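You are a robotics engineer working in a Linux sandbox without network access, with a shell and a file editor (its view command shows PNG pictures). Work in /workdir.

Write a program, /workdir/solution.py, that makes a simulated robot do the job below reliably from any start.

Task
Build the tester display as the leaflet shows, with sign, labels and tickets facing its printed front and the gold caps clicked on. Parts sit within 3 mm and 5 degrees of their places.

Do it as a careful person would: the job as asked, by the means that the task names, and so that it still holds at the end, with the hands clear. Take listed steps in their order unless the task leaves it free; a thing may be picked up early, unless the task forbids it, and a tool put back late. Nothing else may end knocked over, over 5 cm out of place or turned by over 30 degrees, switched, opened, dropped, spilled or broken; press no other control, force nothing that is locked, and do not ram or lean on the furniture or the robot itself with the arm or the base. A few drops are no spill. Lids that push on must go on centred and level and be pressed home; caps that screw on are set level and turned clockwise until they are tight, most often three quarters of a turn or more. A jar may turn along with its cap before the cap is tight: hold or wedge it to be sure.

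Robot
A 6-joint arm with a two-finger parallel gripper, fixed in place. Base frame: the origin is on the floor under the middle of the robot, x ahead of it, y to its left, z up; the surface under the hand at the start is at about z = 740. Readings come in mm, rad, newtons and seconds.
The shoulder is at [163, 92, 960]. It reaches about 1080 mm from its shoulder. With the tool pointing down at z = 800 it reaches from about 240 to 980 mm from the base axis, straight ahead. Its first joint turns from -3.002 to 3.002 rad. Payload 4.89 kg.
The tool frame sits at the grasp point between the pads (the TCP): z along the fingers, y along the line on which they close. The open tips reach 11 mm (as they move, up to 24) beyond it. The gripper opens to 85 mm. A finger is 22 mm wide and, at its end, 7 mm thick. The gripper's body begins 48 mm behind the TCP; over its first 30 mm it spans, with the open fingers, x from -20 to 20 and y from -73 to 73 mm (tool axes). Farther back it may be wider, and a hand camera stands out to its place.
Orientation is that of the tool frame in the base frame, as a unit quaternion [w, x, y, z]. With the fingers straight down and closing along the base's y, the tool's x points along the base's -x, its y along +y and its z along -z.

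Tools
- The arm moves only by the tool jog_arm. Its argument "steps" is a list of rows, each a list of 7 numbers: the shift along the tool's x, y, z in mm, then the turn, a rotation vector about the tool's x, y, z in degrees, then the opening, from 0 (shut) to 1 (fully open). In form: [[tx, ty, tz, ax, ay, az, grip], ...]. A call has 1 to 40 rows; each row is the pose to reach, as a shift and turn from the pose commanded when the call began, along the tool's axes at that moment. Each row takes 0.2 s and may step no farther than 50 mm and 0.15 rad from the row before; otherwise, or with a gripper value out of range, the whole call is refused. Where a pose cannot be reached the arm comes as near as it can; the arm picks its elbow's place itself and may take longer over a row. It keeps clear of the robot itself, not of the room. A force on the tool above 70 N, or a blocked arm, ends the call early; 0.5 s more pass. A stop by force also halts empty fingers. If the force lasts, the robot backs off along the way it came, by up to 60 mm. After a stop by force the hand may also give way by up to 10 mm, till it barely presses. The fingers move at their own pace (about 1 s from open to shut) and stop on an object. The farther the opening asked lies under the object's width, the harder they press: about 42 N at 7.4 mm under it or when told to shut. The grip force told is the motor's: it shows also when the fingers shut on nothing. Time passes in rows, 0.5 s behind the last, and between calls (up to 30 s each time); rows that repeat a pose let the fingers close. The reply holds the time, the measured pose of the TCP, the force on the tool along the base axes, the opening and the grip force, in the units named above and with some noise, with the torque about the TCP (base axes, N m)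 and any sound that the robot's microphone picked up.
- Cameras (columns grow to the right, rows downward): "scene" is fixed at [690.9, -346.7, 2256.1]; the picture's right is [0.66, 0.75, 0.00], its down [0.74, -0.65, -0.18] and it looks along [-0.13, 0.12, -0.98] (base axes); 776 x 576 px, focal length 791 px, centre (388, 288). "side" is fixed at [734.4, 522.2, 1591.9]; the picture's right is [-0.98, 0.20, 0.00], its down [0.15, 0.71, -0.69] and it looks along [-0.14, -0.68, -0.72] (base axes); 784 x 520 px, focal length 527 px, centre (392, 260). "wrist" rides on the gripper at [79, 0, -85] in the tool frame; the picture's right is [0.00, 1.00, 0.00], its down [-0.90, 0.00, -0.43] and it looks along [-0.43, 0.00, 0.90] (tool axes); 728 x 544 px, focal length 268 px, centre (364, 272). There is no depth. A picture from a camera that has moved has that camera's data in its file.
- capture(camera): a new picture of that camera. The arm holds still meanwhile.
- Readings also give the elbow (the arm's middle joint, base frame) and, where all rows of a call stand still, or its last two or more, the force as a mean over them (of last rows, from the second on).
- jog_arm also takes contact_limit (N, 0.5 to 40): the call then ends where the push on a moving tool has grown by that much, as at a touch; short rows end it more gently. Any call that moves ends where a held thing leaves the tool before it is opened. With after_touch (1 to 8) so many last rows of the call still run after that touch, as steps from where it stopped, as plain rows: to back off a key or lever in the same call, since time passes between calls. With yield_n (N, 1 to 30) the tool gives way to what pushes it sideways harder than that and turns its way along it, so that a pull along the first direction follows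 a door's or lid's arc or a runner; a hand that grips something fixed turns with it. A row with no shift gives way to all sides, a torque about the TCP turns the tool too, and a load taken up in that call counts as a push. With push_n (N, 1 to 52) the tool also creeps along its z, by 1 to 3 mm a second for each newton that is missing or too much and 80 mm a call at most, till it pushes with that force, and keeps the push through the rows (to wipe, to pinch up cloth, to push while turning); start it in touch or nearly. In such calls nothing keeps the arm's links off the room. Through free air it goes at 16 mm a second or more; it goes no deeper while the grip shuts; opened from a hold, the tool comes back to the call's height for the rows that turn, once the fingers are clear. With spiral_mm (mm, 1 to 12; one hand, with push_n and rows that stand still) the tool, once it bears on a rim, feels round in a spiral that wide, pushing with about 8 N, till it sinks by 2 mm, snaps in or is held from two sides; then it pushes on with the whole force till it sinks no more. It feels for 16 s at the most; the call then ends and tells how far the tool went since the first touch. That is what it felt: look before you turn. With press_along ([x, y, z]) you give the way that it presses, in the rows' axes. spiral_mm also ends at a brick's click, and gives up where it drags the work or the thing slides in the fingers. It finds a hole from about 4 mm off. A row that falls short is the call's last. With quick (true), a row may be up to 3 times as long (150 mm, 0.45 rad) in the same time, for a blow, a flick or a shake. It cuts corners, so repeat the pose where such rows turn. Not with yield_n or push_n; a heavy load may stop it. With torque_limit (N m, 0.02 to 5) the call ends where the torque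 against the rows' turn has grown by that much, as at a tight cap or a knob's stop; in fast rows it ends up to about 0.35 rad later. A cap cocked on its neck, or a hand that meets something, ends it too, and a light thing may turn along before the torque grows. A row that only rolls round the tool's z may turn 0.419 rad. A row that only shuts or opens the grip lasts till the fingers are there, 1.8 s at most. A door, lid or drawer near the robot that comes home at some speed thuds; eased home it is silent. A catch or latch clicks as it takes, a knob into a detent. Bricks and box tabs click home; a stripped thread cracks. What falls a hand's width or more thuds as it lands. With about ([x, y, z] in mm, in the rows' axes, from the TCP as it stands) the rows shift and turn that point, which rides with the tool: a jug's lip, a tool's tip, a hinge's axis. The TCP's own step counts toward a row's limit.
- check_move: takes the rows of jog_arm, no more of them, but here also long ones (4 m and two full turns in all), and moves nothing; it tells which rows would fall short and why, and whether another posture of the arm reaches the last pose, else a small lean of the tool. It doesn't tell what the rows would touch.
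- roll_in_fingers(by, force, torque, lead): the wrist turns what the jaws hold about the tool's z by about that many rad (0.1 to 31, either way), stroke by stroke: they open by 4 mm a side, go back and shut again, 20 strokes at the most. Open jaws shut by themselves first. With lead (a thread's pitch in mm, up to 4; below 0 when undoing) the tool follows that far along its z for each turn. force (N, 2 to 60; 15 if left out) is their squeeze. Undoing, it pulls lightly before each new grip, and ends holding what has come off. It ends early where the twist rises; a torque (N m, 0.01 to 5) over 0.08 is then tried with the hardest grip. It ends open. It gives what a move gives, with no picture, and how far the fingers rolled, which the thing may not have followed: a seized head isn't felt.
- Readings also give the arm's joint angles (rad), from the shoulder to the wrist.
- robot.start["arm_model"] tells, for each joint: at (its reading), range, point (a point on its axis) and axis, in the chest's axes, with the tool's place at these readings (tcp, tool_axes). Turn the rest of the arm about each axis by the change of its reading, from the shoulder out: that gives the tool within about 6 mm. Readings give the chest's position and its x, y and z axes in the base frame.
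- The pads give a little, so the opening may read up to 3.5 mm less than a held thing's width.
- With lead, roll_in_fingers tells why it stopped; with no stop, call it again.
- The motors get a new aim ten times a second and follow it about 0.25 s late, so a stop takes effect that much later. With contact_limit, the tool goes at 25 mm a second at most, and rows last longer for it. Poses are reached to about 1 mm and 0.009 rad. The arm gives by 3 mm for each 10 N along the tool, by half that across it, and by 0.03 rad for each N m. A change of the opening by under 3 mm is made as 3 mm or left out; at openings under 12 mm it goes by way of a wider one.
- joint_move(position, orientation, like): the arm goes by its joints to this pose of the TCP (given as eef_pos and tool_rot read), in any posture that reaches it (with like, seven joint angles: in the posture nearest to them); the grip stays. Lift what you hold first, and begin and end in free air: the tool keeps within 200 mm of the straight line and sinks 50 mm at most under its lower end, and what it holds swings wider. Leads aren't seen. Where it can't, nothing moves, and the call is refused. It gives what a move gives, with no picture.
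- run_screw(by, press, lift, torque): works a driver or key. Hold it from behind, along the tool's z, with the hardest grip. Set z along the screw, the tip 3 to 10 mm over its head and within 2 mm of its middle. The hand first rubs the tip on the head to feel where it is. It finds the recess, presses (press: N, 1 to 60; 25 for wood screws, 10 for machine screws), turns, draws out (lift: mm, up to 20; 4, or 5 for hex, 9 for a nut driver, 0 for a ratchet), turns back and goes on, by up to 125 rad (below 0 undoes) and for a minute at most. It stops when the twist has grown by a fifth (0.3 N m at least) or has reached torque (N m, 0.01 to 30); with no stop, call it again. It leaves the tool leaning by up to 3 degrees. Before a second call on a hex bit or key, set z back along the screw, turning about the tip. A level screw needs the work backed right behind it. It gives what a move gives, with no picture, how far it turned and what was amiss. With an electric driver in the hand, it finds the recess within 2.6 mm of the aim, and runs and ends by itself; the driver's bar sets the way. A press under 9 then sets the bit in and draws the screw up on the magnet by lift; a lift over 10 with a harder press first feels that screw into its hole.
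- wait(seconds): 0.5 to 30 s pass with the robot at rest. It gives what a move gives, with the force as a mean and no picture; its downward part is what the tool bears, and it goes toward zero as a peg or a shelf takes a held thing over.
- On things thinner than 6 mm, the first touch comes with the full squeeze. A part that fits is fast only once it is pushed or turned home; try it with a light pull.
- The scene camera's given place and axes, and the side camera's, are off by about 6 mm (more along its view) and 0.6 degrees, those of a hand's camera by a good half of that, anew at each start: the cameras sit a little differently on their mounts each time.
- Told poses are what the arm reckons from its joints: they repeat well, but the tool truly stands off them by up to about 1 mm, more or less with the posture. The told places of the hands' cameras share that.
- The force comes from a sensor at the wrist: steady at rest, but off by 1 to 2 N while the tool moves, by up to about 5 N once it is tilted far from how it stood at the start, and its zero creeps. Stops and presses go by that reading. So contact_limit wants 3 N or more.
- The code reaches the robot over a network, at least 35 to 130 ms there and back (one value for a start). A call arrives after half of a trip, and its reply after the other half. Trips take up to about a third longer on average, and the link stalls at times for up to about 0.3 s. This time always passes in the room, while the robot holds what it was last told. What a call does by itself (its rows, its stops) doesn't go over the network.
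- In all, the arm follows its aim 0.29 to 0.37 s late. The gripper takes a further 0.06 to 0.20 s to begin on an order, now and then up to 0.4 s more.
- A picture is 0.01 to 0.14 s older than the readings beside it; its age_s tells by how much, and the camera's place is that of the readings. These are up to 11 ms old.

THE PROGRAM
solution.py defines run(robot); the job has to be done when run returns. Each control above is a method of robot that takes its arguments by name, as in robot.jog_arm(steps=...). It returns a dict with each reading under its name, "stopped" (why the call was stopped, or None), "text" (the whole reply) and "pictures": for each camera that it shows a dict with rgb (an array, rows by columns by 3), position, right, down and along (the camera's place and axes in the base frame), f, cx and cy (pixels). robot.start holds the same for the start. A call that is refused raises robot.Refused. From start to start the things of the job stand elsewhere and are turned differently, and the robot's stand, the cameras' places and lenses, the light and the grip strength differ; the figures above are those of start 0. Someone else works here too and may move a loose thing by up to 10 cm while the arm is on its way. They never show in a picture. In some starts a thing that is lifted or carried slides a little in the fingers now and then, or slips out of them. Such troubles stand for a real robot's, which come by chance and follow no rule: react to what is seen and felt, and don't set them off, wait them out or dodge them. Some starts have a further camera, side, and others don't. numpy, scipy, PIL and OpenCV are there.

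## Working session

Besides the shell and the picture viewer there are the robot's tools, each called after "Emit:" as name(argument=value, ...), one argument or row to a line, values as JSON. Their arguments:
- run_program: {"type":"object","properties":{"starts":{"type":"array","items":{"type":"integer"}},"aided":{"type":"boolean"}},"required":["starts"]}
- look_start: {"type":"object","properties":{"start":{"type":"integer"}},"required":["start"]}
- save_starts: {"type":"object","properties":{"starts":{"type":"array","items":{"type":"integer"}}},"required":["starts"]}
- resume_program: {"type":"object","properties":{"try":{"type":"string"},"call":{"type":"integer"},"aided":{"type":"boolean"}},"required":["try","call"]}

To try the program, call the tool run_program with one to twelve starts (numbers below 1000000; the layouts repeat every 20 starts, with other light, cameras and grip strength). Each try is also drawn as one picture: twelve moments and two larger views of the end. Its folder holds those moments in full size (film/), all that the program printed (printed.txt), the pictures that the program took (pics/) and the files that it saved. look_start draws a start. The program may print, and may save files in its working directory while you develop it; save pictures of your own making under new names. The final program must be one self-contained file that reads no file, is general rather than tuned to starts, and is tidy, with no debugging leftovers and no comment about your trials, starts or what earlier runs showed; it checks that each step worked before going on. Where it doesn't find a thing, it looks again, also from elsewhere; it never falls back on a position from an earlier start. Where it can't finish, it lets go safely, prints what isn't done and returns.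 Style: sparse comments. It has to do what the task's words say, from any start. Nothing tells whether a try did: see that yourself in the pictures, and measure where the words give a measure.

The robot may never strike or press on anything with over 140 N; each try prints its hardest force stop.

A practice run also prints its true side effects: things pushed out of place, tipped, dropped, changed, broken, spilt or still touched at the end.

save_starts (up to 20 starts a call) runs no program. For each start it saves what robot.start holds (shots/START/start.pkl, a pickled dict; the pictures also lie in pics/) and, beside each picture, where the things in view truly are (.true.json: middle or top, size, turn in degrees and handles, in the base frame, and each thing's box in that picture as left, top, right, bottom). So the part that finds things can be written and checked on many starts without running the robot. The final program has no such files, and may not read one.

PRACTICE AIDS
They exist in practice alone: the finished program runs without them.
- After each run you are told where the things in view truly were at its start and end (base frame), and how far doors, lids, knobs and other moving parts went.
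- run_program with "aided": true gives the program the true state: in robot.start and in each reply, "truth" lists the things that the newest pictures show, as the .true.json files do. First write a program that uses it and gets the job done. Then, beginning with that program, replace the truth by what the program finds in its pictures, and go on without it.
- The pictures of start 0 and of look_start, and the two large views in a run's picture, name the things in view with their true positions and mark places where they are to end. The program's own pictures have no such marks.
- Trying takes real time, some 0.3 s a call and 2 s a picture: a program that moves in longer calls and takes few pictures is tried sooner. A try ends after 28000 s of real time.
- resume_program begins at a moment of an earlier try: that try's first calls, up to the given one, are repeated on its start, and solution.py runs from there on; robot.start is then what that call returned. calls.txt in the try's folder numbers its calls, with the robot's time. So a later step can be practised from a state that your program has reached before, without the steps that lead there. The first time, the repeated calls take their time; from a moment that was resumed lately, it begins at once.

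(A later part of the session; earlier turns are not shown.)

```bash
            dbg("sign entry", bool(stopped), self.height_over(target), arm.reply["force"], torque)  #dbg
            if stopped or abs(torque) > 0.16:
                break
        else:
            arm.advance((raised(self.base @ sign.place @ inv(self.hold), -9) - arm.aim)[:3, 3], 7)
            dbg("sign down", self.height_over(target), arm.reply["force"])  #dbg
            if self.height_over(target) < 8:
                return True
        arm.glide(raised(arm.aim, sign.depth + 30 - self.height_over(target)), 10)
        return False

    def install(self, part, spin):
        """Puts the held part in its place."""
        self.arm.snapped = False
        for attempt, offsets in enumerate((SEARCH[:7], SEARCH[:17], SEARCH)):
            target = self.line_up(part, spin, attempt > 0)
            dbg_state(self, "inspected " + part.name)  #dbg
            if self.seat_sign(part, target) if part.kind is SIGN else self.seat(target, part.depth, offsets):
                break
        else:
            raise Trouble(f"the {part.name} doesn't go in")
        if part.kind is CAP and not self.arm.snapped:
            self.arm.advance(-14 * UP, 24, 2)
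            dbg("click", self.arm.reply.get("heard"), self.arm.reply["force"])  #dbg
        part.done, part.clicked = True, self.arm.snapped
        self.let_go(target @ turn(z=-spin))

    def set_down(self, goal):
        """Puts the held part in its rack or on the mat. Tells whether it did."""
        arm = self.arm
        self.travel(raised(goal.pose @ inv(self.hold), goal.depth + 20))
        with contextlib.suppress(Trouble):
            self.feel_hold(self.look())
        if goal.depth:
            if not self.seat(goal.pose, goal.depth, SEARCH[:17]):
                return False
        else:
            arm.glide(raised(goal.pose @ inv(self.hold), 20))
            arm.advance(-60 * UP, 3)
        dbg("set down", self.height_over(goal.pose))  #dbg
        self.let_go(goal.pose)
        return True

    def put_away(self):
        """Sets down what the fingers hold, wherever that can be done."""
        goals = self.resting_places(self.held)
        while goals and (found := self.plan(self.held, goals, Grasp(inv(self.hold), self.grasp.width))):
            if self.set_down(found[1]):
                return
            goals = [goal for goal in goals if not goal.depth]
        self.arm.advance(-300 * UP, 3, 8)
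        self.let_go(self.arm.pose @ self.hold)

    def drag(self, part):
        """Draws a part that the fingers can't get round into the open, under their shut tips."""
        arm, shape = self.arm, part.kind.shape
        middle, skin = apply(part.pose, shape.middle), apply(part.pose, shape.skin)
        solids = self.obstacles(part, *[BASE] * int(skin[:, 2].min() > self.base[2, 3] - 3))
        solids += [block(2000, 200, -99, 99, 0, -MAT_SIZE[1] / 2 - 100).at(self.mat)]
        ways = [45 * turn(z=angle)[:3, 0] for angle in range(0, 360, 20)]
        way = max(ways, key=lambda w: sum(gap(skin + share * w, solids, 22) for share in (0.2, 0.6, 1)))
        heights = np.arange(shape.radius, 0, -0.5)
        inside = shape.distance(apply(inv(part.pose), middle + heights[:, None] * UP)) < 0
        tool = self.fingertips_on(part, middle + heights[inside.argmax()] * UP, way)
        dbg("drag", way)  #dbg
        arm.grip(0)
        self.travel(raised(tool, 22))
        arm.advance(-26 * UP, 3)
        arm.jog([shift(*way * i / 12) @ arm.aim for i in range(1, 13)], push_n=4,
                press_along=list(-arm.aim[2, :3]))
        arm.glide(raised(arm.aim, 35), 10)
        part.last_seen, part.pose = middle + way, None

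    def move(self, part):
        """Takes a part to its place, or a step nearer to that."""
        found = self.approach(part, self.next_move)
        if found is None:
            self.drag(part)
            self.upset = True
            return
        grasp, goal = found
        self.close_on(part, grasp)
        self.lift()
        if goal.spin is not None:
            self.install(part, goal.spin)
        elif not self.set_down(goal):
            self.put_away()

    def press_cap(self, cap):
        """Presses a cap home from above with the shut finger tips."""
        arm = self.arm
        on_top = self.fingertips_on(cap, apply(cap.pose, CAP.shape.height * UP))
        self.travel(raised(on_top, 22))
        arm.grip(0)
        arm.snapped = False
        for force in (32, 50):
            if not arm.snapped:
                arm.settle(raised(on_top, 6))
                arm.advance(-12 * UP, 4, 3)
                arm.jog([arm.aim] * 10, push_n=force, press_along=list(-arm.aim[2, :3]))
                dbg("top press", arm.reply.get("heard"), arm.reply["force"], untwist(inv(on_top) @ arm.pose))  #dbg
                arm.glide(raised(on_top, 22), 10)
        cap.clicked = arm.snapped

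    def straighten(self, sign):
        """Takes hold of the seated sign and brings it, and the posts with it, back to the middle."""
        place = self.base @ sign.place
        found = self.approach(sign, lambda part: self.plan(part, [Goal(place)]))
        if found:
            self.close_on(sign, found[0])
            try:
                self.arm.settle(raised(place, (sign.pose - place)[2, 3]) @ inv(self.hold))
            finally:
                self.let_go(place)
            for part in self.parts:
                if part.done and part.kind in (POST, CAP):
                    part.pose = self.base @ part.place

    def fault(self, part, views):
        """What the views show to be wrong with a seated part, or None."""
        pose, share = self.seen_in_place(part, views, 1.5)
        if share < 0.45:
            dbg("UNSEEN", part.name, share)  #dbg
            return UNSEEN
        part.pose = self.facing(part, pose, views)
        off = inv(self.base @ part.place) @ part.pose
        dbg("SEEN", part.name, untwist(off), share, len(views))  #dbg
        if part.kind is CAP and not part.clicked:
            return "hasn't clicked"
        if norm(apply(off, part.kind.shape.middle) - part.kind.shape.middle) > 2.4 or tilt(off) > 3.5:
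            return "isn't quite in its place"
        if part.kind.spins is not ANY_WAY and min(abs(wrap(heading(off) - s)) for s in part.kind.spins) > 3:
            return "doesn't face the front"
        return None

    def examine(self, part):
        """A seated part's fault, going by a glance or, if that leaves a doubt, by views from three sides."""
        if self.fault(part, [self.look()]) is None:
            return None
        if part.kind is CAP and not part.clicked:
            return "hasn't clicked"
        middle = apply(part.pose, part.kind.shape.middle)
        views = self.look_from([(middle, 130 + part.kind.shape.radius, yaw, 35) for yaw in (-45, 0, 45)])
        self.follow_base(views)
        return self.fault(part, views)

    def mend(self, part, fault):
        sign = next(other for other in self.parts if other.kind is SIGN)
        if part.kind is CAP and not part.clicked:
            self.press_cap(part)
        elif part.kind in (POST, SIGN, CAP) and sign.done and fault is not UNSEEN:
            self.straighten(sign)
        elif not any(other.done and part in other.hosts for other in self.parts) and not part.clicked:
            part.done = False
            if fault is UNSEEN:
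                part.last_seen, part.pose = part.pose[:3, 3], None
                self.upset = True

    def free_hand(self):
        arm = self.arm
        if self.held and arm.holds():
            return self.put_away()
        if self.held:
            part, self.held = self.held, None
            part.last_seen, part.pose = (arm.pose @ self.hold)[:3, 3], None
        clear = raised(arm.aim, 45)
        if arm.reaches(clear):
            arm.advance(45 * way_out(arm.aim), 10, 15)

    def see_to(self, part):
        """Works at a part until it sits in its place and looks right, as far as that can be done."""
        mended = 0
        for _ in range(14):
            try:
                if self.upset or part.pose is None:
                    self.free_hand()
                    self.arm.grip(FULL_OPENING)
                    self.survey_again()
                    self.upset = False
                self.arm.jog([self.arm.aim])  #dbg
                dbg_state(self, "before " + part.name)  #dbg
                if part.pose is None:
                    raise Trouble(f"the {part.name} isn't to be found")
                if not part.done:
                    self.move(part)
                    continue
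                part.flaw = self.examine(part)
                if part.flaw is None or mended == 2:
                    return
                print(f"The {part.name} {part.flaw}.")
                mended += 1
                self.mend(part, part.flaw)
            except Trouble as trouble:
                dbg("TROUBLE", trouble)  #dbg
                print(f"At the {part.name}: {str(trouble)[:70]}.")
                self.upset = True
        raise Trouble(f"the {part.name} can't be put in its place")

    def front_views(self):
        stations = [(-110, 20, 60, 230, -30, 35), (0, 71, 170, 260, 0, 35), (0, -20, 40, 230, 0, 40),
                    (110, 20, 60, 230, 30, 35), (0, 0, 60, 330, 0, 15)]
        views = self.look_from([(apply(self.base, s[:3]), *s[3:]) for s in stations])
        self.follow_base(views)
        return views

    def build(self):
        if "resume" in _S: _load(self, _S["resume"])  #dbg
        for attempts_left in (2, 1, 0):
            if self.surveyed: break  #dbg
            try:
                self.survey()
                break
            except Trouble:
                if not attempts_left:
                    raise
        for part in self.parts:
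            if part.done: continue  #dbg
            self.see_to(part)
        self.arm.grip(FULL_OPENING)
        for _ in range(2):
            views = self.front_views()
            doubtful = [part for part in self.parts if self.fault(part, views)]
            for part in doubtful:
                self.see_to(part)
            if not doubtful:
                break

    def finish(self):
        """Lets go safely, takes the hand clear, and tells what isn't done."""
        if self.base is not None:
            with contextlib.suppress(Trouble):
                self.free_hand()
            with contextlib.suppress(Trouble):
                self.arm.grip(FULL_OPENING)
                clear = self.vantage(self.base[:3, 3], 420, 0, 20)
                if clear is not None:
                    self.travel(clear)
        wanting = [f"the {part.name} {part.flaw if part.done else 'is not in its place'}"
                   for part in self.parts if part.flaw or not part.done]
        print("Not done: " + "; ".join(wanting) + "." if wanting else "The display is built.")


def run(robot):
    builder = Builder(robot)
    _S["builder"] = builder  #dbg
    try:
        builder.build()
    except Trouble as trouble:
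        print(f"Stopped: {trouble}.")
    finally:
        builder.finish()
E
python3 - <<'E'
def sub(f, a, b, n=1):
    s=open(f).read(); assert s.count(a)>=1, (f,a); open(f,'w').write(s.replace(a,b) if n==0 else s.replace(a,b,n))
sub('dev/p1.py','import functools','import contextlib\nimport functools')
sub('dev/p2.py','''    done: bool = False
    clicked: bool = False
''','''    last_seen: np.ndarray = None
    doubted: bool = False
    done: bool = False
    clicked: bool = False
    flaw: str = None
''')
sub('dev/p6.py','STEEPEST = 62.0\n','STEEPEST = 62.0\nUNSEEN = "isn\'t to be seen in its place"\n')
f='dev/p3.py'
sub(f,'def colour_peaks(kind, colour, views, mat, height, yaw):','def colour_peaks(kind, colour, views, mat):')
sub(f,'''    cell = 3.0
    x, y = grid_of(np.array(MAT_SIZE) / 2 + (40, 75), cell)''','''    cell, height = 3.0, RACK_FLOOR if kind.rack else 0.0
    x, y = grid_of(np.array(MAT_SIZE) / 2 + (40, 75), cell)''')
sub(f,'    core = apply(turn(z=yaw), kind.core)\n','    core = kind.core\n')
sub(f,'''    return sorted(((score[r, c], mat @ standing((x[r, c], y[r, c], height), yaw))
                   for r, c in zip(rows, columns)), key=lambda peak: -peak[0])''','''    peaks = sorted(zip(rows, columns), key=lambda peak: -score[peak])
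    return [mat @ shift(x[peak], y[peak], height) for peak in peaks]''')
sub(f,'    return (*unpack(fine.x), np.median(np.abs(fine.fun)))\n','    return unpack(fine.x)\n\n')
f='dev/tail.py'
s=open(f).read()
a=s.index('def _dump'); b=s.index('class _Spy')
s=s[:a]+'''_PF = ("pose", "home", "last_seen", "doubted", "done", "clicked", "flaw")


def _dump(b):
    return dict(mat=b.mat, base=b.base, error=b.error, surveyed=b.surveyed, upset=b.upset,
                balance=b.balance, mounts=b.mounts, held=b.held and b.held.name, hold=b.hold,
                grasp=b.grasp and (b.grasp.tool, b.grasp.width),
                parts={p.name: {k: getattr(p, k) for k in _PF} for p in b.parts}, aim=b.arm.aim, opening=b.arm.opening,
                start={k: v for k, v in _S["start"].items() if k != "pictures"}, calls=_S["calls"])


def _load(b, d):
    b.mat, b.base, b.error, b.balance, b.mounts, b.hold = (d[k] for k in ("mat", "base", "error", "balance", "mounts", "hold"))
    b.surveyed, b.upset = d.get("surveyed", True), d.get("upset", False)
    b.grasp = d.get("grasp") and Grasp(*d["grasp"])
    racks = [p[:3, 3] for h, r, p in d.get("racks", [])]
    for p in b.parts:
        v = d["parts"][p.name]
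        if isinstance(v, dict):
            p.__dict__.update(v)
        else:
            p.pose, p.done = v
            p.clicked = p.done and p.kind is CAP
            old = [q for h, r, q in d["racks"] if p.kind.rack and np.allclose(2 * h, p.kind.rack)]
            if old:
                q = old[[o.name for o in b.parts if o.kind is p.kind].index(p.name)]
                p.home = standing((*q[:2, 3], b.mat[2, 3] + RACK_FLOOR), heading(q))
        if p.name == d["held"]:
            b.held = p
    b.arm.aim, b.arm.opening, b.extra = d["aim"], d["opening"], d.get("extra")


def dbg_state(b, name, **extra):
    _os.makedirs("states", exist_ok=True)
    _pickle.dump(dict(_dump(b), extra=extra), open(f"states/{_S['calls']:04d}_{name.replace(' ', '_')}.pkl", "wb"))


'''+s[b:]
open(f,'w').write(s)
sub('dev/h.py','def dbg_state(*a): pass','def dbg_state(*a,**k): pass')
sub('dev/h.py',"r.start=d['start']","r.start=d['start']; r.Refused=KeyError")
E
dev/build.sh
cat > dev/plans.py <<'E'
exec(open('dev/h.py').read())
keys=sys.argv[1:]
for key in keys:
    b=bench_of(key,'before_left_post'); out=[]; t0=time.time(); LEVEL=0
    arm=b.arm; n=[0]
    def follow(poses): arm.aim=poses[-1]; n[0]+=len(poses)
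    arm.follow=follow
    for p in b.parts:
        t=time.time(); f=b.next_move(p); t=time.time()-t
        if not f: out.append(p.name+' NONE'); continue
        g,goal=f; tool=p.pose@g.tool
        note=''.join(w[0] for w in p.name.split())+f":{slant(goal.pose@g.tool):.0f}/{yaw_and_swing(inv(b.base)@goal.pose@g.tool)[0]:.0f}"+('' if goal.spin is not None else ' SPOT')+(f' ({t:.0f}s)' if t>2 else '')
        try:
            arm.width=arm.opening=g.width+p.kind.margins[0]
            b.travel(shift(*g.rise(p,p.pose)*way_out(tool))@tool)
            b.held,b.hold=p,inv(g.tool); arm.aim=raised(tool,36); arm.width=g.width
            b.travel(raised(goal.pose@(shift(y=-60,z=12) if p.kind is SIGN else shift())@g.tool,goal.depth+18))
        except Trouble as e: note+=' NOWAY'
        b.held=None; p.pose=b.base@p.place; p.done=True; arm.aim=raised(goal.pose@g.tool,g.rise(p,goal.pose))
        if p.kind is CAP:
            try: note+=f' press{slant(b.fingertips_on(p,apply(p.pose,23.4*UP))):.0f}'
            except Trouble: note+=' NOPRESS'
        out.append(note)
    print(key,' '.join(out),f'{time.time()-t0:.0f}s rows{n[0]}')
E
(python3 dev/plans.py 17/9 17/14 17/16 17/28 > /tmp/1.txt 2>&1 &  python3 dev/plans.py 17/17 17/18 15/0 15/4 > /tmp/2.txt 2>&1; wait); tail -n 12 /tmp/1.txt /tmp/2.txt
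```

```text
2051 solution.py
==> /tmp/1.txt <==
17/9 lp:30/0 rp:40/270 s:35/270 lc:20/70 (3s) press20 rc:0/-80 press10 ls:15/0 rs:15/0 s:9/0 pt:10/-10 tt:10/0 ot:10/30 pt:10/30 gp:10/0 bp:10/0 bp:10/0 sc:10/0 gt:0/0 bt:0/0 bt:0/0 21s rows851
17/14 lp:20/0 rp:10/-0 s:25/90 lc:10/90 press10 rc:0/80 press10 ls:15/0 rs:15/0 s:9/-0 pt:10/-10 tt:10/0 ot:10/30 pt:10/30 gp:10/0 (2s) bp:10/0 bp:10/20 sc:10/0 gt:0/0 bt:0/0 bt:0/0 20s rows879
17/16 lp:0/0 rp:0/-0 s:0/90 lc:0/80 press10 rc:0/80 press10 ls:15/0 rs:15/0 s:9/0 pt:10/-10 tt:10/0 ot:10/30 pt:10/30 gp:10/0 bp:20/-30 bp:10/0 sc:10/0 gt:0/0 bt:0/0 bt:0/0 18s rows928
17/28 lp:30/-0 rp:40/270 s:35/-90 lc:20/70 (2s) press20 rc:0/80 press10 ls:15/-0 rs:15/-0 s:9/-0 pt:10/30 tt:10/-0 ot:10/30 pt:10/30 gp:10/-0 bp:10/20 bp:10/-0 sc:10/-0 gt:0/-0 bt:0/-0 bt:0/-0 14s rows848

==> /tmp/2.txt <==
17/17 lp:0/0 rp:0/-0 s:0/90 lc:0/80 press10 rc:0/80 press10 ls:15/0 rs:15/0 s:9/0 pt:10/30 tt:10/0 ot:10/30 pt:10/30 gp:10/0 bp:10/-20 bp:10/0 sc:10/0 gt:0/0 bt:0/0 bt:0/0 17s rows803
17/18 lp:20/0 rp:15/270 s:35/90 lc:20/70 (2s) press20 rc:10/70 press10 ls:15/0 rs:15/0 s:9/0 pt:10/-10 tt:10/0 ot:10/30 pt:10/30 gp:15/-30 (2s) bp:10/0 bp:10/0 sc:10/0 gt:0/0 bt:0/0 bt:0/0 26s rows847
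15/0 lp:0/-0 rp:0/-0 s:0/-90 lc:0/-80 press10 rc:0/-80 press10 ls:15/-0 rs:15/-0 s:9/-0 pt:10/30 tt:10/-0 ot:10/30 pt:10/30 gp:10/10 bp:10/140 SPOT bp:10/-0 sc:10/-0 gt:0/-0 bt:0/-0 bt:0/-0 13s rows918
15/4 lp:15/0 rp:25/270 s:35/90 lc:20/70 (3s) press20 rc:10/70 press10 ls:15/0 rs:15/0 s:9/0 pt:10/-10 tt:10/30 ot:10/30 pt:10/30 gp:10/0 bp:20/120 SPOT bp:10/0 sc:10/0 gt:0/0 bt:0/0 bt:0/0 27s rows797
```

```bash
cd /workdir && ls dev && wc -l dev/p*.py dev/tail.py solution.py && cat dev/build.sh
```

```text
__pycache__
ba.py
build.sh
dims.py
exp.sh
h.py
labels.py
lids.py
log.sh
m2.py
m3.py
m4.py
m5.py
mont.py
old
p1.py
p2.py
p3.py
p4.py
p5.py
p6.py
plans.py
slides.py
t.py
t1.py
t2.py
t3.py
t4.py
t5.py
t6.py
t7.py
tail.py
x0.pkl
x1.py
x2.py
x3.py
x4.py
   231 dev/p1.py
   189 dev/p2.py
   415 dev/p3.py
   168 dev/p4.py
   353 dev/p5.py
   590 dev/p6.py
    24 dev/plans.py
   104 dev/tail.py
  2051 solution.py
  4125 total
#!/bin/bash
# build.sh [clean | statefile]
cd /workdir
if [ "$1" = clean ]; then cat dev/p[1-9].py | grep -v '#dbg$' > solution.py
else cat dev/p[1-9].py dev/tail.py > solution.py
  if [ -n "$1" ]; then echo "RESUME = '$(realpath $1)'" >> solution.py; else echo "RESUME = None" >> solution.py; fi
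fi
python3 -m py_compile solution.py && wc -l solution.py
```

```bash
cd /workdir && cat dev/p1*.py dev/p2*.py
```

```text
"""Builds the tester display from the kit on the mat, step by step as its leaflet shows.

Lengths are in mm and angles in degrees. Poses are 4 x 4 matrices. A part's frame sits in
the middle of its foot, with x to the right, y to the back and z up.
"""
import contextlib
import functools
import itertools
from dataclasses import dataclass

import cv2
import numpy as np
from scipy.ndimage import gaussian_filter, gaussian_filter1d, label, maximum_filter
from scipy.optimize import least_squares
from scipy.spatial.transform import Rotation

inv = np.linalg.inv
norm = np.linalg.norm
UP = np.array([0.0, 0.0, 1.0])


class Trouble(Exception):
    """A step went wrong; it may be worth another attempt."""


# ---------------------------------------------------------------- geometry

def frame(rotation=np.eye(3), origin=(0, 0, 0)):
    pose = np.eye(4)
    pose[:3, :3], pose[:3, 3] = rotation, origin
    return pose


def shift(x=0.0, y=0.0, z=0.0):
    return frame(origin=(x, y, z))


def turn(x=0.0, y=0.0, z=0.0):
    return frame(Rotation.from_rotvec([x, y, z], degrees=True).as_matrix())


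def twist(six):
    return shift(*six[:3]) @ turn(*six[3:])


def untwist(pose):
    return np.r_[pose[:3, 3], Rotation.from_matrix(pose[:3, :3]).as_rotvec(degrees=True)]


def apply(pose, points):
    return np.asarray(points, float) @ pose[:3, :3].T + pose[:3, 3]


def unit(vector):
    return vector / np.maximum(norm(vector, axis=-1, keepdims=True), 1e-9)


def wrap(angle, period=360.0):
    return (angle + period / 2) % period - period / 2


def heading(pose):
    return np.degrees(np.arctan2(pose[1, 0], pose[0, 0]))


def tilt(pose):
    return np.degrees(np.arccos(np.clip(pose[2, 2], -1, 1)))


def slant(tool):
    """How far a tool pose, or each of many, is from pointing straight down."""
    return np.degrees(np.arccos(np.clip(-tool[..., 2, 2], -1, 1)))


def standing(origin, yaw):
    return shift(*origin) @ turn(z=yaw)


def raised(pose, height):
    return shift(z=height) @ pose


def pointing_down(yaw=0.0, lean=0.0):
    """Tool turn; at yaw 0 the camera is in front, and lean tips the hand to the camera's side."""
    return turn(z=yaw) @ frame([[0, -1, 0], [-1, 0, 0], [0, 0, -1]]) @ turn(y=-lean)


class Solid:
    """A box, or an upright cylinder, between two corners."""

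    def __init__(self, low, high, round_=False, pose=np.eye(4)):
        low, high = np.minimum(low, high), np.maximum(low, high)
        self.half, self.round = (high - low) / 2, round_
        self.pose = pose @ shift(*(low + high) / 2)

    def at(self, pose, grow=0.0):
        return Solid(-self.half - grow, self.half + grow, self.round, pose @ self.pose)

    def local(self, points):
        return (points - self.pose[:3, 3]) @ self.pose[:3, :3]

    def distance(self, points):
        q = np.abs(self.local(points))
        if self.round:
            q = np.stack([np.hypot(q[:, 0], q[:, 1]), q[:, 2]], 1) - self.half[1:]
        else:
            q = q - self.half
        return norm(np.maximum(q, 0), axis=1) + np.minimum(q.max(1), 0)

    def hides(self, eye, points):
        start = self.local(eye)
        way = self.local(points) - start
        way[np.abs(way) < 1e-9] = 1e-9
        a, b = (-self.half - start) / way, (self.half - start) / way
        enter, leave = np.minimum(a, b), np.maximum(a, b)
        if self.round:
            square = (way[:, :2] ** 2).sum(1)
            middle = -way[:, :2] @ start[:2] / square
            chord = middle ** 2 - (start[:2] @ start[:2] - self.half[0] ** 2) / square
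            chord = np.sign(chord) * np.sqrt(np.abs(chord))
            enter[:, :2], leave[:, :2] = (middle - chord)[:, None], (middle + chord)[:, None]
        return np.maximum(enter.max(1), 0) < np.minimum(leave.min(1), 1)

    def surface(self, spacing):
        axes = [np.linspace(-h, h, int(np.ceil(2 * h / spacing)) + 1) for h in self.half]
        grid = np.stack(np.meshgrid(*axes), -1).reshape(-1, 3)
        grid = grid[(np.abs(grid) > self.half - 1e-6).any(1)]
        if self.round:
            grid[:, :2] = unit(grid[:, :2]) * np.abs(grid[:, :2]).max(1, keepdims=True)
        return apply(self.pose, grid)


def block(width, depth, bottom, top, x=0.0, y=0.0):
    return Solid((x - width / 2, y - depth / 2, bottom), (x + width / 2, y + depth / 2, top))


def drum(radius, bottom, top):
    return Solid((-radius, -radius, bottom), (radius, radius, top), True)


# Edge samples are rows of: point, tangent, the normals of the two faces that meet there.

def line(a, b, first, second=None, spacing=None):
    a, b = np.array(a, float), np.array(b, float)
    length = norm(b - a)
    end = min(1.5, length / 4)
    count = max(2, int(length / spacing)) if spacing else int(7 + 1.4 * np.sqrt(length))
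    along = np.linspace(end, length - end, count)[:, None]
    rest = np.r_[unit(b - a), first, first if second is None else second]
    return np.hstack([a + along * unit(b - a), np.tile(rest, (len(along), 1))])


def loop(corners, normal=UP, spacing=2.5):
    return np.vstack([line(a, b, normal, spacing=spacing)
                      for a, b in zip(corners, np.roll(corners, -1, 0))])


def rectangle(width, depth, z, x=0.0, y=0.0, hole=False, spacing=2.5):
    corners = [(x + a * width / 2, y + b * depth / 2, z)
               for a, b in ((-1, -1), (1, -1), (1, 1), (-1, 1))]
    return loop(corners[::-1] if hole else corners, spacing=spacing)


def circle(radius, z, x=0.0, y=0.0, hole=False, face=UP, count=40):
    angle = np.arange(count) * 2 * np.pi / count
    out = np.c_[np.cos(angle), np.sin(angle), 0 * angle]
    flat = np.tile(face, (count, 1))
    return np.hstack([radius * out + (x, y, z), np.cross(UP, out) * (-1 if hole else 1),
                      flat, flat if hole else out])


def prism(corners, across):
    """Edges of a polygon that is drawn out to both sides by the vector across."""
    corners, across = np.array(corners, float), np.array(across, float)
    following = np.roll(corners, -1, 0)
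    sense = np.sign(np.cross(corners, following).sum(0) @ across)
    outward = sense * unit(np.cross(following - corners, across))
    edges = []
    for i, (a, b) in enumerate(zip(corners, following)):
        edges += [line(a + s * across, b + s * across, outward[i], s * unit(across)) for s in (-1, 1)]
        edges.append(line(a - across, a + across, outward[i], outward[i - 1]))
    return np.vstack(edges)


class Shape:
    """A part's solids and edges. With bright, its face is brighter than what borders it."""

    def __init__(self, solids, edges, bright=False, dome=None):
        self.solids, self.edges, self.bright, self.dome = solids, np.vstack(edges), bright, dome
        self.bulk = solids + ([drum(dome[1], dome[0], sum(dome))] if dome else [])
        self.height = max(s.pose[2, 3] + s.half[2] for s in self.bulk)
        self.skin = np.vstack([s.surface(6) for s in self.bulk])
        self.middle = self.height / 2 * UP
        self.radius = norm(self.skin - self.middle, axis=1).max()

    def distance(self, points):
        distances = [solid.distance(points) for solid in self.solids]
        if self.dome:
            distances.append(norm(points - self.dome[0] * UP, axis=1) - self.dome[1])
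        return np.min(distances, axis=0)

    def filling(self, count, rng):
        """Points that lie just under its surface."""
        points = rng.uniform(self.skin.min(0), self.skin.max(0), (40 * count, 3))
        return points[np.abs(self.distance(points) + 1.3) < 0.8][:count]

    def outline(self, eye):
        """Points and tangents of the edges that show from eye."""
        sight = unit(eye - self.edges[:, :3])
        facing = np.maximum((sight * self.edges[:, 6:9]).sum(1), (sight * self.edges[:, 9:]).sum(1))
        found = [self.edges[facing > 0.02, :6]]
        off_axis = norm(eye[:2])
        for solid in self.solids:
            if solid.round and off_axis > 1.3 * solid.half[0]:
                for side in (-1, 1):
                    angle = np.arctan2(eye[1], eye[0]) + side * np.arccos(solid.half[0] / off_axis)
                    point = solid.pose[:3, 3] + solid.half[0] * np.r_[np.cos(angle), np.sin(angle), 0]
                    found.append(line(point - solid.half * UP, point + solid.half * UP, UP)[:, :6])
        if self.dome:
            centre, radius = self.dome[0] * UP, self.dome[1]
            sight, sine = unit(eye - centre), radius / norm(eye - centre)
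            side = unit(np.cross(sight, (1.0, 0.01, 0.0)))
            rim = circle(radius * np.sqrt(1 - sine ** 2), radius * sine)[:, :6].reshape(-1, 2, 3)
            rim = (rim @ [side, np.cross(sight, side), sight]).reshape(-1, 6)
            found.append(rim[rim[:, 2] > 0] + np.r_[centre, 0, 0, 0])
        found = np.vstack(found)
        for solid in self.solids:
            found = found[~solid.at(np.eye(4), -0.4).hides(eye, found[:, :3])]
        return found[:, :3], found[:, 3:]


# ---------------------------------------------------------------- the kit and the leaflet

TABLE_Z = 740.0
MAT_SIZE, MAT_THICKNESS = (866.0, 320.0), 9.0
BASE_THICKNESS = 26.0
POST_X, POST_Y, SUPPORT_X, SHELF_Y, POT_Y, TICKET_Y = 107.5, 71.0, 118.0, 21.0, -41.0, -78.0
POT_XS, TESTER_XS = (-96.0, -32.0, 32.0, 96.0), (-81.0, -27.0, 27.0, 81.0)
POST_TOP, GROOVE, SHOULDER, SHELF_TOP = 210.0, 60.0, 66.0, 18.0
LABEL_HALF_ANGLE, LABEL_HEIGHTS = 52.0, np.arange(19.0, 56.0, 1.5)


class Plate(Shape):
    """A white board with slots (x, y, width, depth) and round wells (x, y, radius) in its top."""

    def __init__(self, size, bottom, top, slots, wells):
        self.size, self.slots, self.wells = size, slots, wells
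        edges = [rectangle(*size, top, spacing=5)]
        edges += [rectangle(w, d, top, x, y, hole=True) for x, y, w, d in slots]
        edges += [circle(r, top, x, y, hole=True, count=28) for x, y, r in wells]
        super().__init__([block(*size, bottom, top)], edges, bright=True)

    def drawing(self, cell):
        x, y = grid_of(np.array(self.size) / 2 + 9, cell / 3)
        shade = np.where((np.abs(x) < self.size[0] / 2) & (np.abs(y) < self.size[1] / 2), 1.0, 0.55)
        for cx, cy, width, depth in self.slots:
            shade[(np.abs(x - cx) < width / 2) & (np.abs(y - cy) < depth / 2)] = 0.3
        for cx, cy, radius in self.wells:
            shade[np.hypot(x - cx, y - cy) < radius] = 0.8
        return cv2.resize(shade.astype(np.float32), None, fx=1 / 3, fy=1 / 3,
                          interpolation=cv2.INTER_AREA)


def grid_of(half, cell):
    return np.meshgrid(*[np.arange(-(h // cell), h // cell + 1) * cell for h in half])


def post_shape():
    middle = POST_TOP / 2
    edges = prism([(-10, -9, middle), (10, -9, middle), (10, 9, middle), (-10, 9, middle)],
                  (0, 0, middle))
    edges = edges[(edges[:, 0] < 9.9) | (np.abs(edges[:, 1]) > 3.9) | (edges[:, 2] < middle)]
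    mouth = [(10, -3.9, POST_TOP), (4, -3.9, POST_TOP), (4, 3.9, POST_TOP), (10, 3.9, POST_TOP)]
    return Shape([block(20, 18, 0, POST_TOP), drum(3.1, POST_TOP, POST_TOP + 9)],
                 [edges] + [line(a, b, UP) for a, b in zip(mouth, mouth[1:])])


def stepped(width, shoulder, upper_width, top):
    half = [(width / 2, 0), (width / 2, shoulder), (upper_width / 2, shoulder), (upper_width / 2, top)]
    return half + [(-a, z) for a, z in half[::-1]]


def spots(xs, ys, zs):
    return np.array(list(itertools.product(xs, ys, zs)), float)


@dataclass(eq=False)
class Kind:
    shape: Shape
    core: np.ndarray            # points well inside it, to find it by its colour
    widths: dict                # tool yaw in its frame: width between the pads
    grips: list                 # x and height of the grip's middle, and how far the tips go beyond
    margins: tuple = (14, 12)   # how much wider the fingers open to take it and to leave it
    rack: tuple = None          # width, depth and height of its share of the rack that it comes in
    squeeze: float = 10         # how far under its width the fingers are sent
    spins: tuple = (0,)         # the turns in which it fits its place
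    leans: tuple = (0, 10, -10, 15, 20, -20, 25, -25, 30, -30, 35, -35, 40, -40)
    pinches: tuple = ()         # heights and widths at which to take it when it has fallen
    twins: tuple = ((0, 0),)    # flips and turns after which only its marks tell the difference

    @property
    def round(self):
        return self.shape.solids[0].round

    def twin(self, flip, spin):
        body = POST_TOP if self is POST else self.shape.height
        return shift(z=body / 2) @ turn(y=flip) @ turn(z=spin) @ shift(z=-body / 2)


def all_round(width):
    return dict.fromkeys(ANY_WAY, width)


ANY_WAY = tuple(range(-180, 180, 10))
BASE = Plate((272.4, 182.3), -BASE_THICKNESS, 0,
             [(s * POST_X, POST_Y, 20.5, 18.3) for s in (-1, 1)]
             + [(s * SUPPORT_X, SHELF_Y, 8.4, 58.3) for s in (-1, 1)]
             + [(x, TICKET_Y, 40.8, 3.5) for x in POT_XS[:3]], [(x, POT_Y, 21.8) for x in POT_XS])
MAT = Shape([block(*MAT_SIZE, -MAT_THICKNESS, 0)], [rectangle(*MAT_SIZE, 0, hole=True, spacing=10)],
            bright=True)
RACK_FLOOR = 4.0

POST_WIDTHS = {0: 20, 180: 20, 90: 18, -90: 18}
POST = Kind(post_shape(), spots([0], [0], range(40, 205, 20)), POST_WIDTHS, [(0, 194, 15)],
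            rack=(64, 46, 22), pinches=[(height, POST_WIDTHS) for height in (185, 160, 130)],
            twins=tuple(itertools.product((0, 180), (0, 180, 90, -90))))
SIGN = Kind(Shape([block(206, 3, 0, 58), block(184, 3, 58, 88)],
                  [prism([(a, 0, z) for a, z in stepped(205.6, 58, 183.6, 88)], (0, 1.5, 0)),
                   loop([(-90, -1.5, 2), (90, -1.5, 2), (90, -1.5, 86), (-90, -1.5, 86)],
                        (0, -1, 0), None)]),
            spots([-84, -36, 0, 40, 84], [0], [20, 76]), {90: 3, -90: 3},
            [(x, 70, 15) for x in (0, 15, -15, 25, -25, 35, -35)], (18, 14), rack=(236, 36, 17),
            twins=((0, 0), (0, 180)))
CAP = Kind(Shape([drum(12.4, 0, 12)], [circle(12.4, 0, face=-UP)], dome=(10.9, 12.5)),
           spots([-6, 0, 6], [-6, 0, 6], [11]), all_round(24.8), [(0, 8, 6), (0, 9, 3.5), (0, 10, 2.5)],
           spins=ANY_WAY, leans=(0, 10, -10, 20, -20, 30, -30), pinches=[(10, all_round(24.8))])
SUPPORT = Kind(Shape([block(8, 58, 0, SHOULDER), block(8, 28, SHOULDER, 84)],
                     [prism([(0, a, z) for a, z in stepped(57.8, 65.6, 28, 83.6)], (4, 0, 0))]),
               spots([0], [-22, 0, 22], [25, 42, 60]), {0: 8, 180: 8}, [(0, 66, 15)],
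               rack=(64, 82, 15), spins=(0, 180),
               pinches=[(55, {0: 8, 180: 8}), (76, {90: 28, -90: 28}), (45, {90: 58, -90: 58})])
SHELF = Kind(Plate((268.1, 56.2), 0, SHELF_TOP, [(s * SUPPORT_X, 0, 8.9, 28.9) for s in (-1, 1)],
                   [(x, 0, 15.9) for x in TESTER_XS]),
             None, {0: 31, 180: 31}, [(0, 14, 3.5)], (16, 12), spins=(0, 180), leans=(0, 6, 9))
TESTER = Kind(Shape([drum(14.9, 2, 67), drum(10.4, 72, 86.5)],
                    [circle(10.4, 86.5), circle(14.9, 1.5, face=-UP)]),
              np.vstack([spots([-5, 5], [-5, 5], [68, 80]), spots([-8, 8], [0], [8])]),
              all_round(30), [(0, 60, 8)], (12, 8),
              pinches=[(54, all_round(30)), (32, all_round(30)), (80, all_round(20.8))])
POT = Kind(Shape([drum(20.6, 1, 24), drum(21.2, 24, 34.7), drum(20, 34.7, 36)],
                 [circle(20, 36), circle(21.2, 34.7), circle(20.3, 0.3, face=-UP)]),
           np.vstack([circle(16, 30, count=10)[:, :3], circle(16, 8, count=6)[:, :3]]),
           all_round(42), [(0, 28, 8)], (12, 8), squeeze=3, pinches=[(20, all_round(42))],
           twins=((0, 0), (180, 0)))
CUP = Kind(Shape([drum(20.9, 0, 45)],
                 [circle(20.9, 45), circle(19.6, 45, hole=True), circle(20.9, 0, face=-UP)]),
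           np.vstack([circle(15, 45, count=10)[:, :3], circle(7, 45, count=4)[:, :3]]),
           all_round(41.8), [(0, 34, 10)], (12, 8), spins=ANY_WAY, pinches=[(24, all_round(41.8))],
           twins=((0, 0), (180, 0)))
TICKET = Kind(Shape([block(40, 3, 0, 27.8)],
                    [prism([(-19.9, 0, 0), (19.9, 0, 0), (19.9, 0, 27.7), (-19.9, 0, 27.7)],
                           (0, 1.5, 0))]),
              spots([-16, -8, 0, 8, 16], [0], [24]), {0: 40, 180: 40}, [(0, 20, 6)], (12, 8),
              rack=(84, 36, 11), squeeze=3, pinches=[(23, {0: 40, 180: 40})],
              twins=tuple(itertools.product((0, 180), (0, 180))))

# Hue, its tolerance, and the range of saturation.
COLOURS = {"mat": (211, 25, 0.10, 0.42), "wood": (26, 9, 0.40, 0.90), "sign": (156, 20, 0.22, 1),
           "gold": (42, 8, 0.45, 1), "pink": (340, 18, 0.33, 1), "teal": (179, 14, 0.36, 1),
           "orange": (28, 9, 0.62, 1), "purple": (268, 20, 0.30, 1), "green": (118, 26, 0.20, 1),
           "blue": (220, 12, 0.45, 1), "brown": (18, 9, 0.28, 0.85), "steel": (0, 999, -1, 0.16),
           "white": (0, 999, -1, 0.09)}


@dataclass(eq=False)
class Part:
    """A part, its place on the base, how deep it sinks in there, and the parts that take it."""
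    name: str
    kind: Kind
    colour: str
    place: np.ndarray
    depth: float
    hosts: tuple = ()
    pose: np.ndarray = None     # None while it isn't known where it is
    home: np.ndarray = None     # where it stood in its rack
    last_seen: np.ndarray = None
    doubted: bool = False
    done: bool = False
    clicked: bool = False
    flaw: str = None

    @property
    def fallen(self):
        return tilt(self.pose) > 20

    def solids(self):
        return [solid.at(self.pose) for solid in self.kind.shape.bulk]


def leaflet():
    """The parts in the order of the leaflet's steps 2 to 9; step 1 is the base."""
    sides = (("left", -1), ("right", 1))
    post_foot = support_foot = -18.0
    post_top, shelf_foot = post_foot + POST_TOP, support_foot + SHOULDER
    posts = [Part(f"{side} post", POST, "wood", standing((s * POST_X, POST_Y, post_foot), 90 + 90 * s),
                  -post_foot) for side, s in sides]
    sign = Part("sign", SIGN, "sign", shift(0, POST_Y, post_top - GROOVE), GROOVE, posts)
    caps = [Part(f"{side} cap", CAP, "gold", shift(s * POST_X, POST_Y, post_top), 9, [post])
            for (side, s), post in zip(sides, posts)]
    supports = [Part(f"{side} support", SUPPORT, "wood", shift(s * SUPPORT_X, SHELF_Y, support_foot),
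                     -support_foot) for side, s in sides]
    shelf = Part("shelf", SHELF, "white", shift(0, SHELF_Y, shelf_foot), 20, supports)
    testers = [Part(f"{colour} tester", TESTER, colour, shift(x, SHELF_Y, shelf_foot + SHELF_TOP - 12),
                    12, [shelf]) for colour, x in zip(("pink", "teal", "orange", "purple"), TESTER_XS)]
    creams = list(zip(("green", "blue", "brown"), POT_XS))
    pots = [Part(f"{colour} pot", POT, colour, shift(x, POT_Y, -8), 8) for colour, x in creams]
    cup = Part("steel cup", CUP, "steel", shift(POT_XS[3], POT_Y, -8), 8)
    tickets = [Part(f"{colour} ticket", TICKET, colour, shift(x, TICKET_Y, -8), 8) for colour, x in creams]
    return [*posts, sign, *caps, *supports, shelf, *testers, *pots, cup, *tickets]
```

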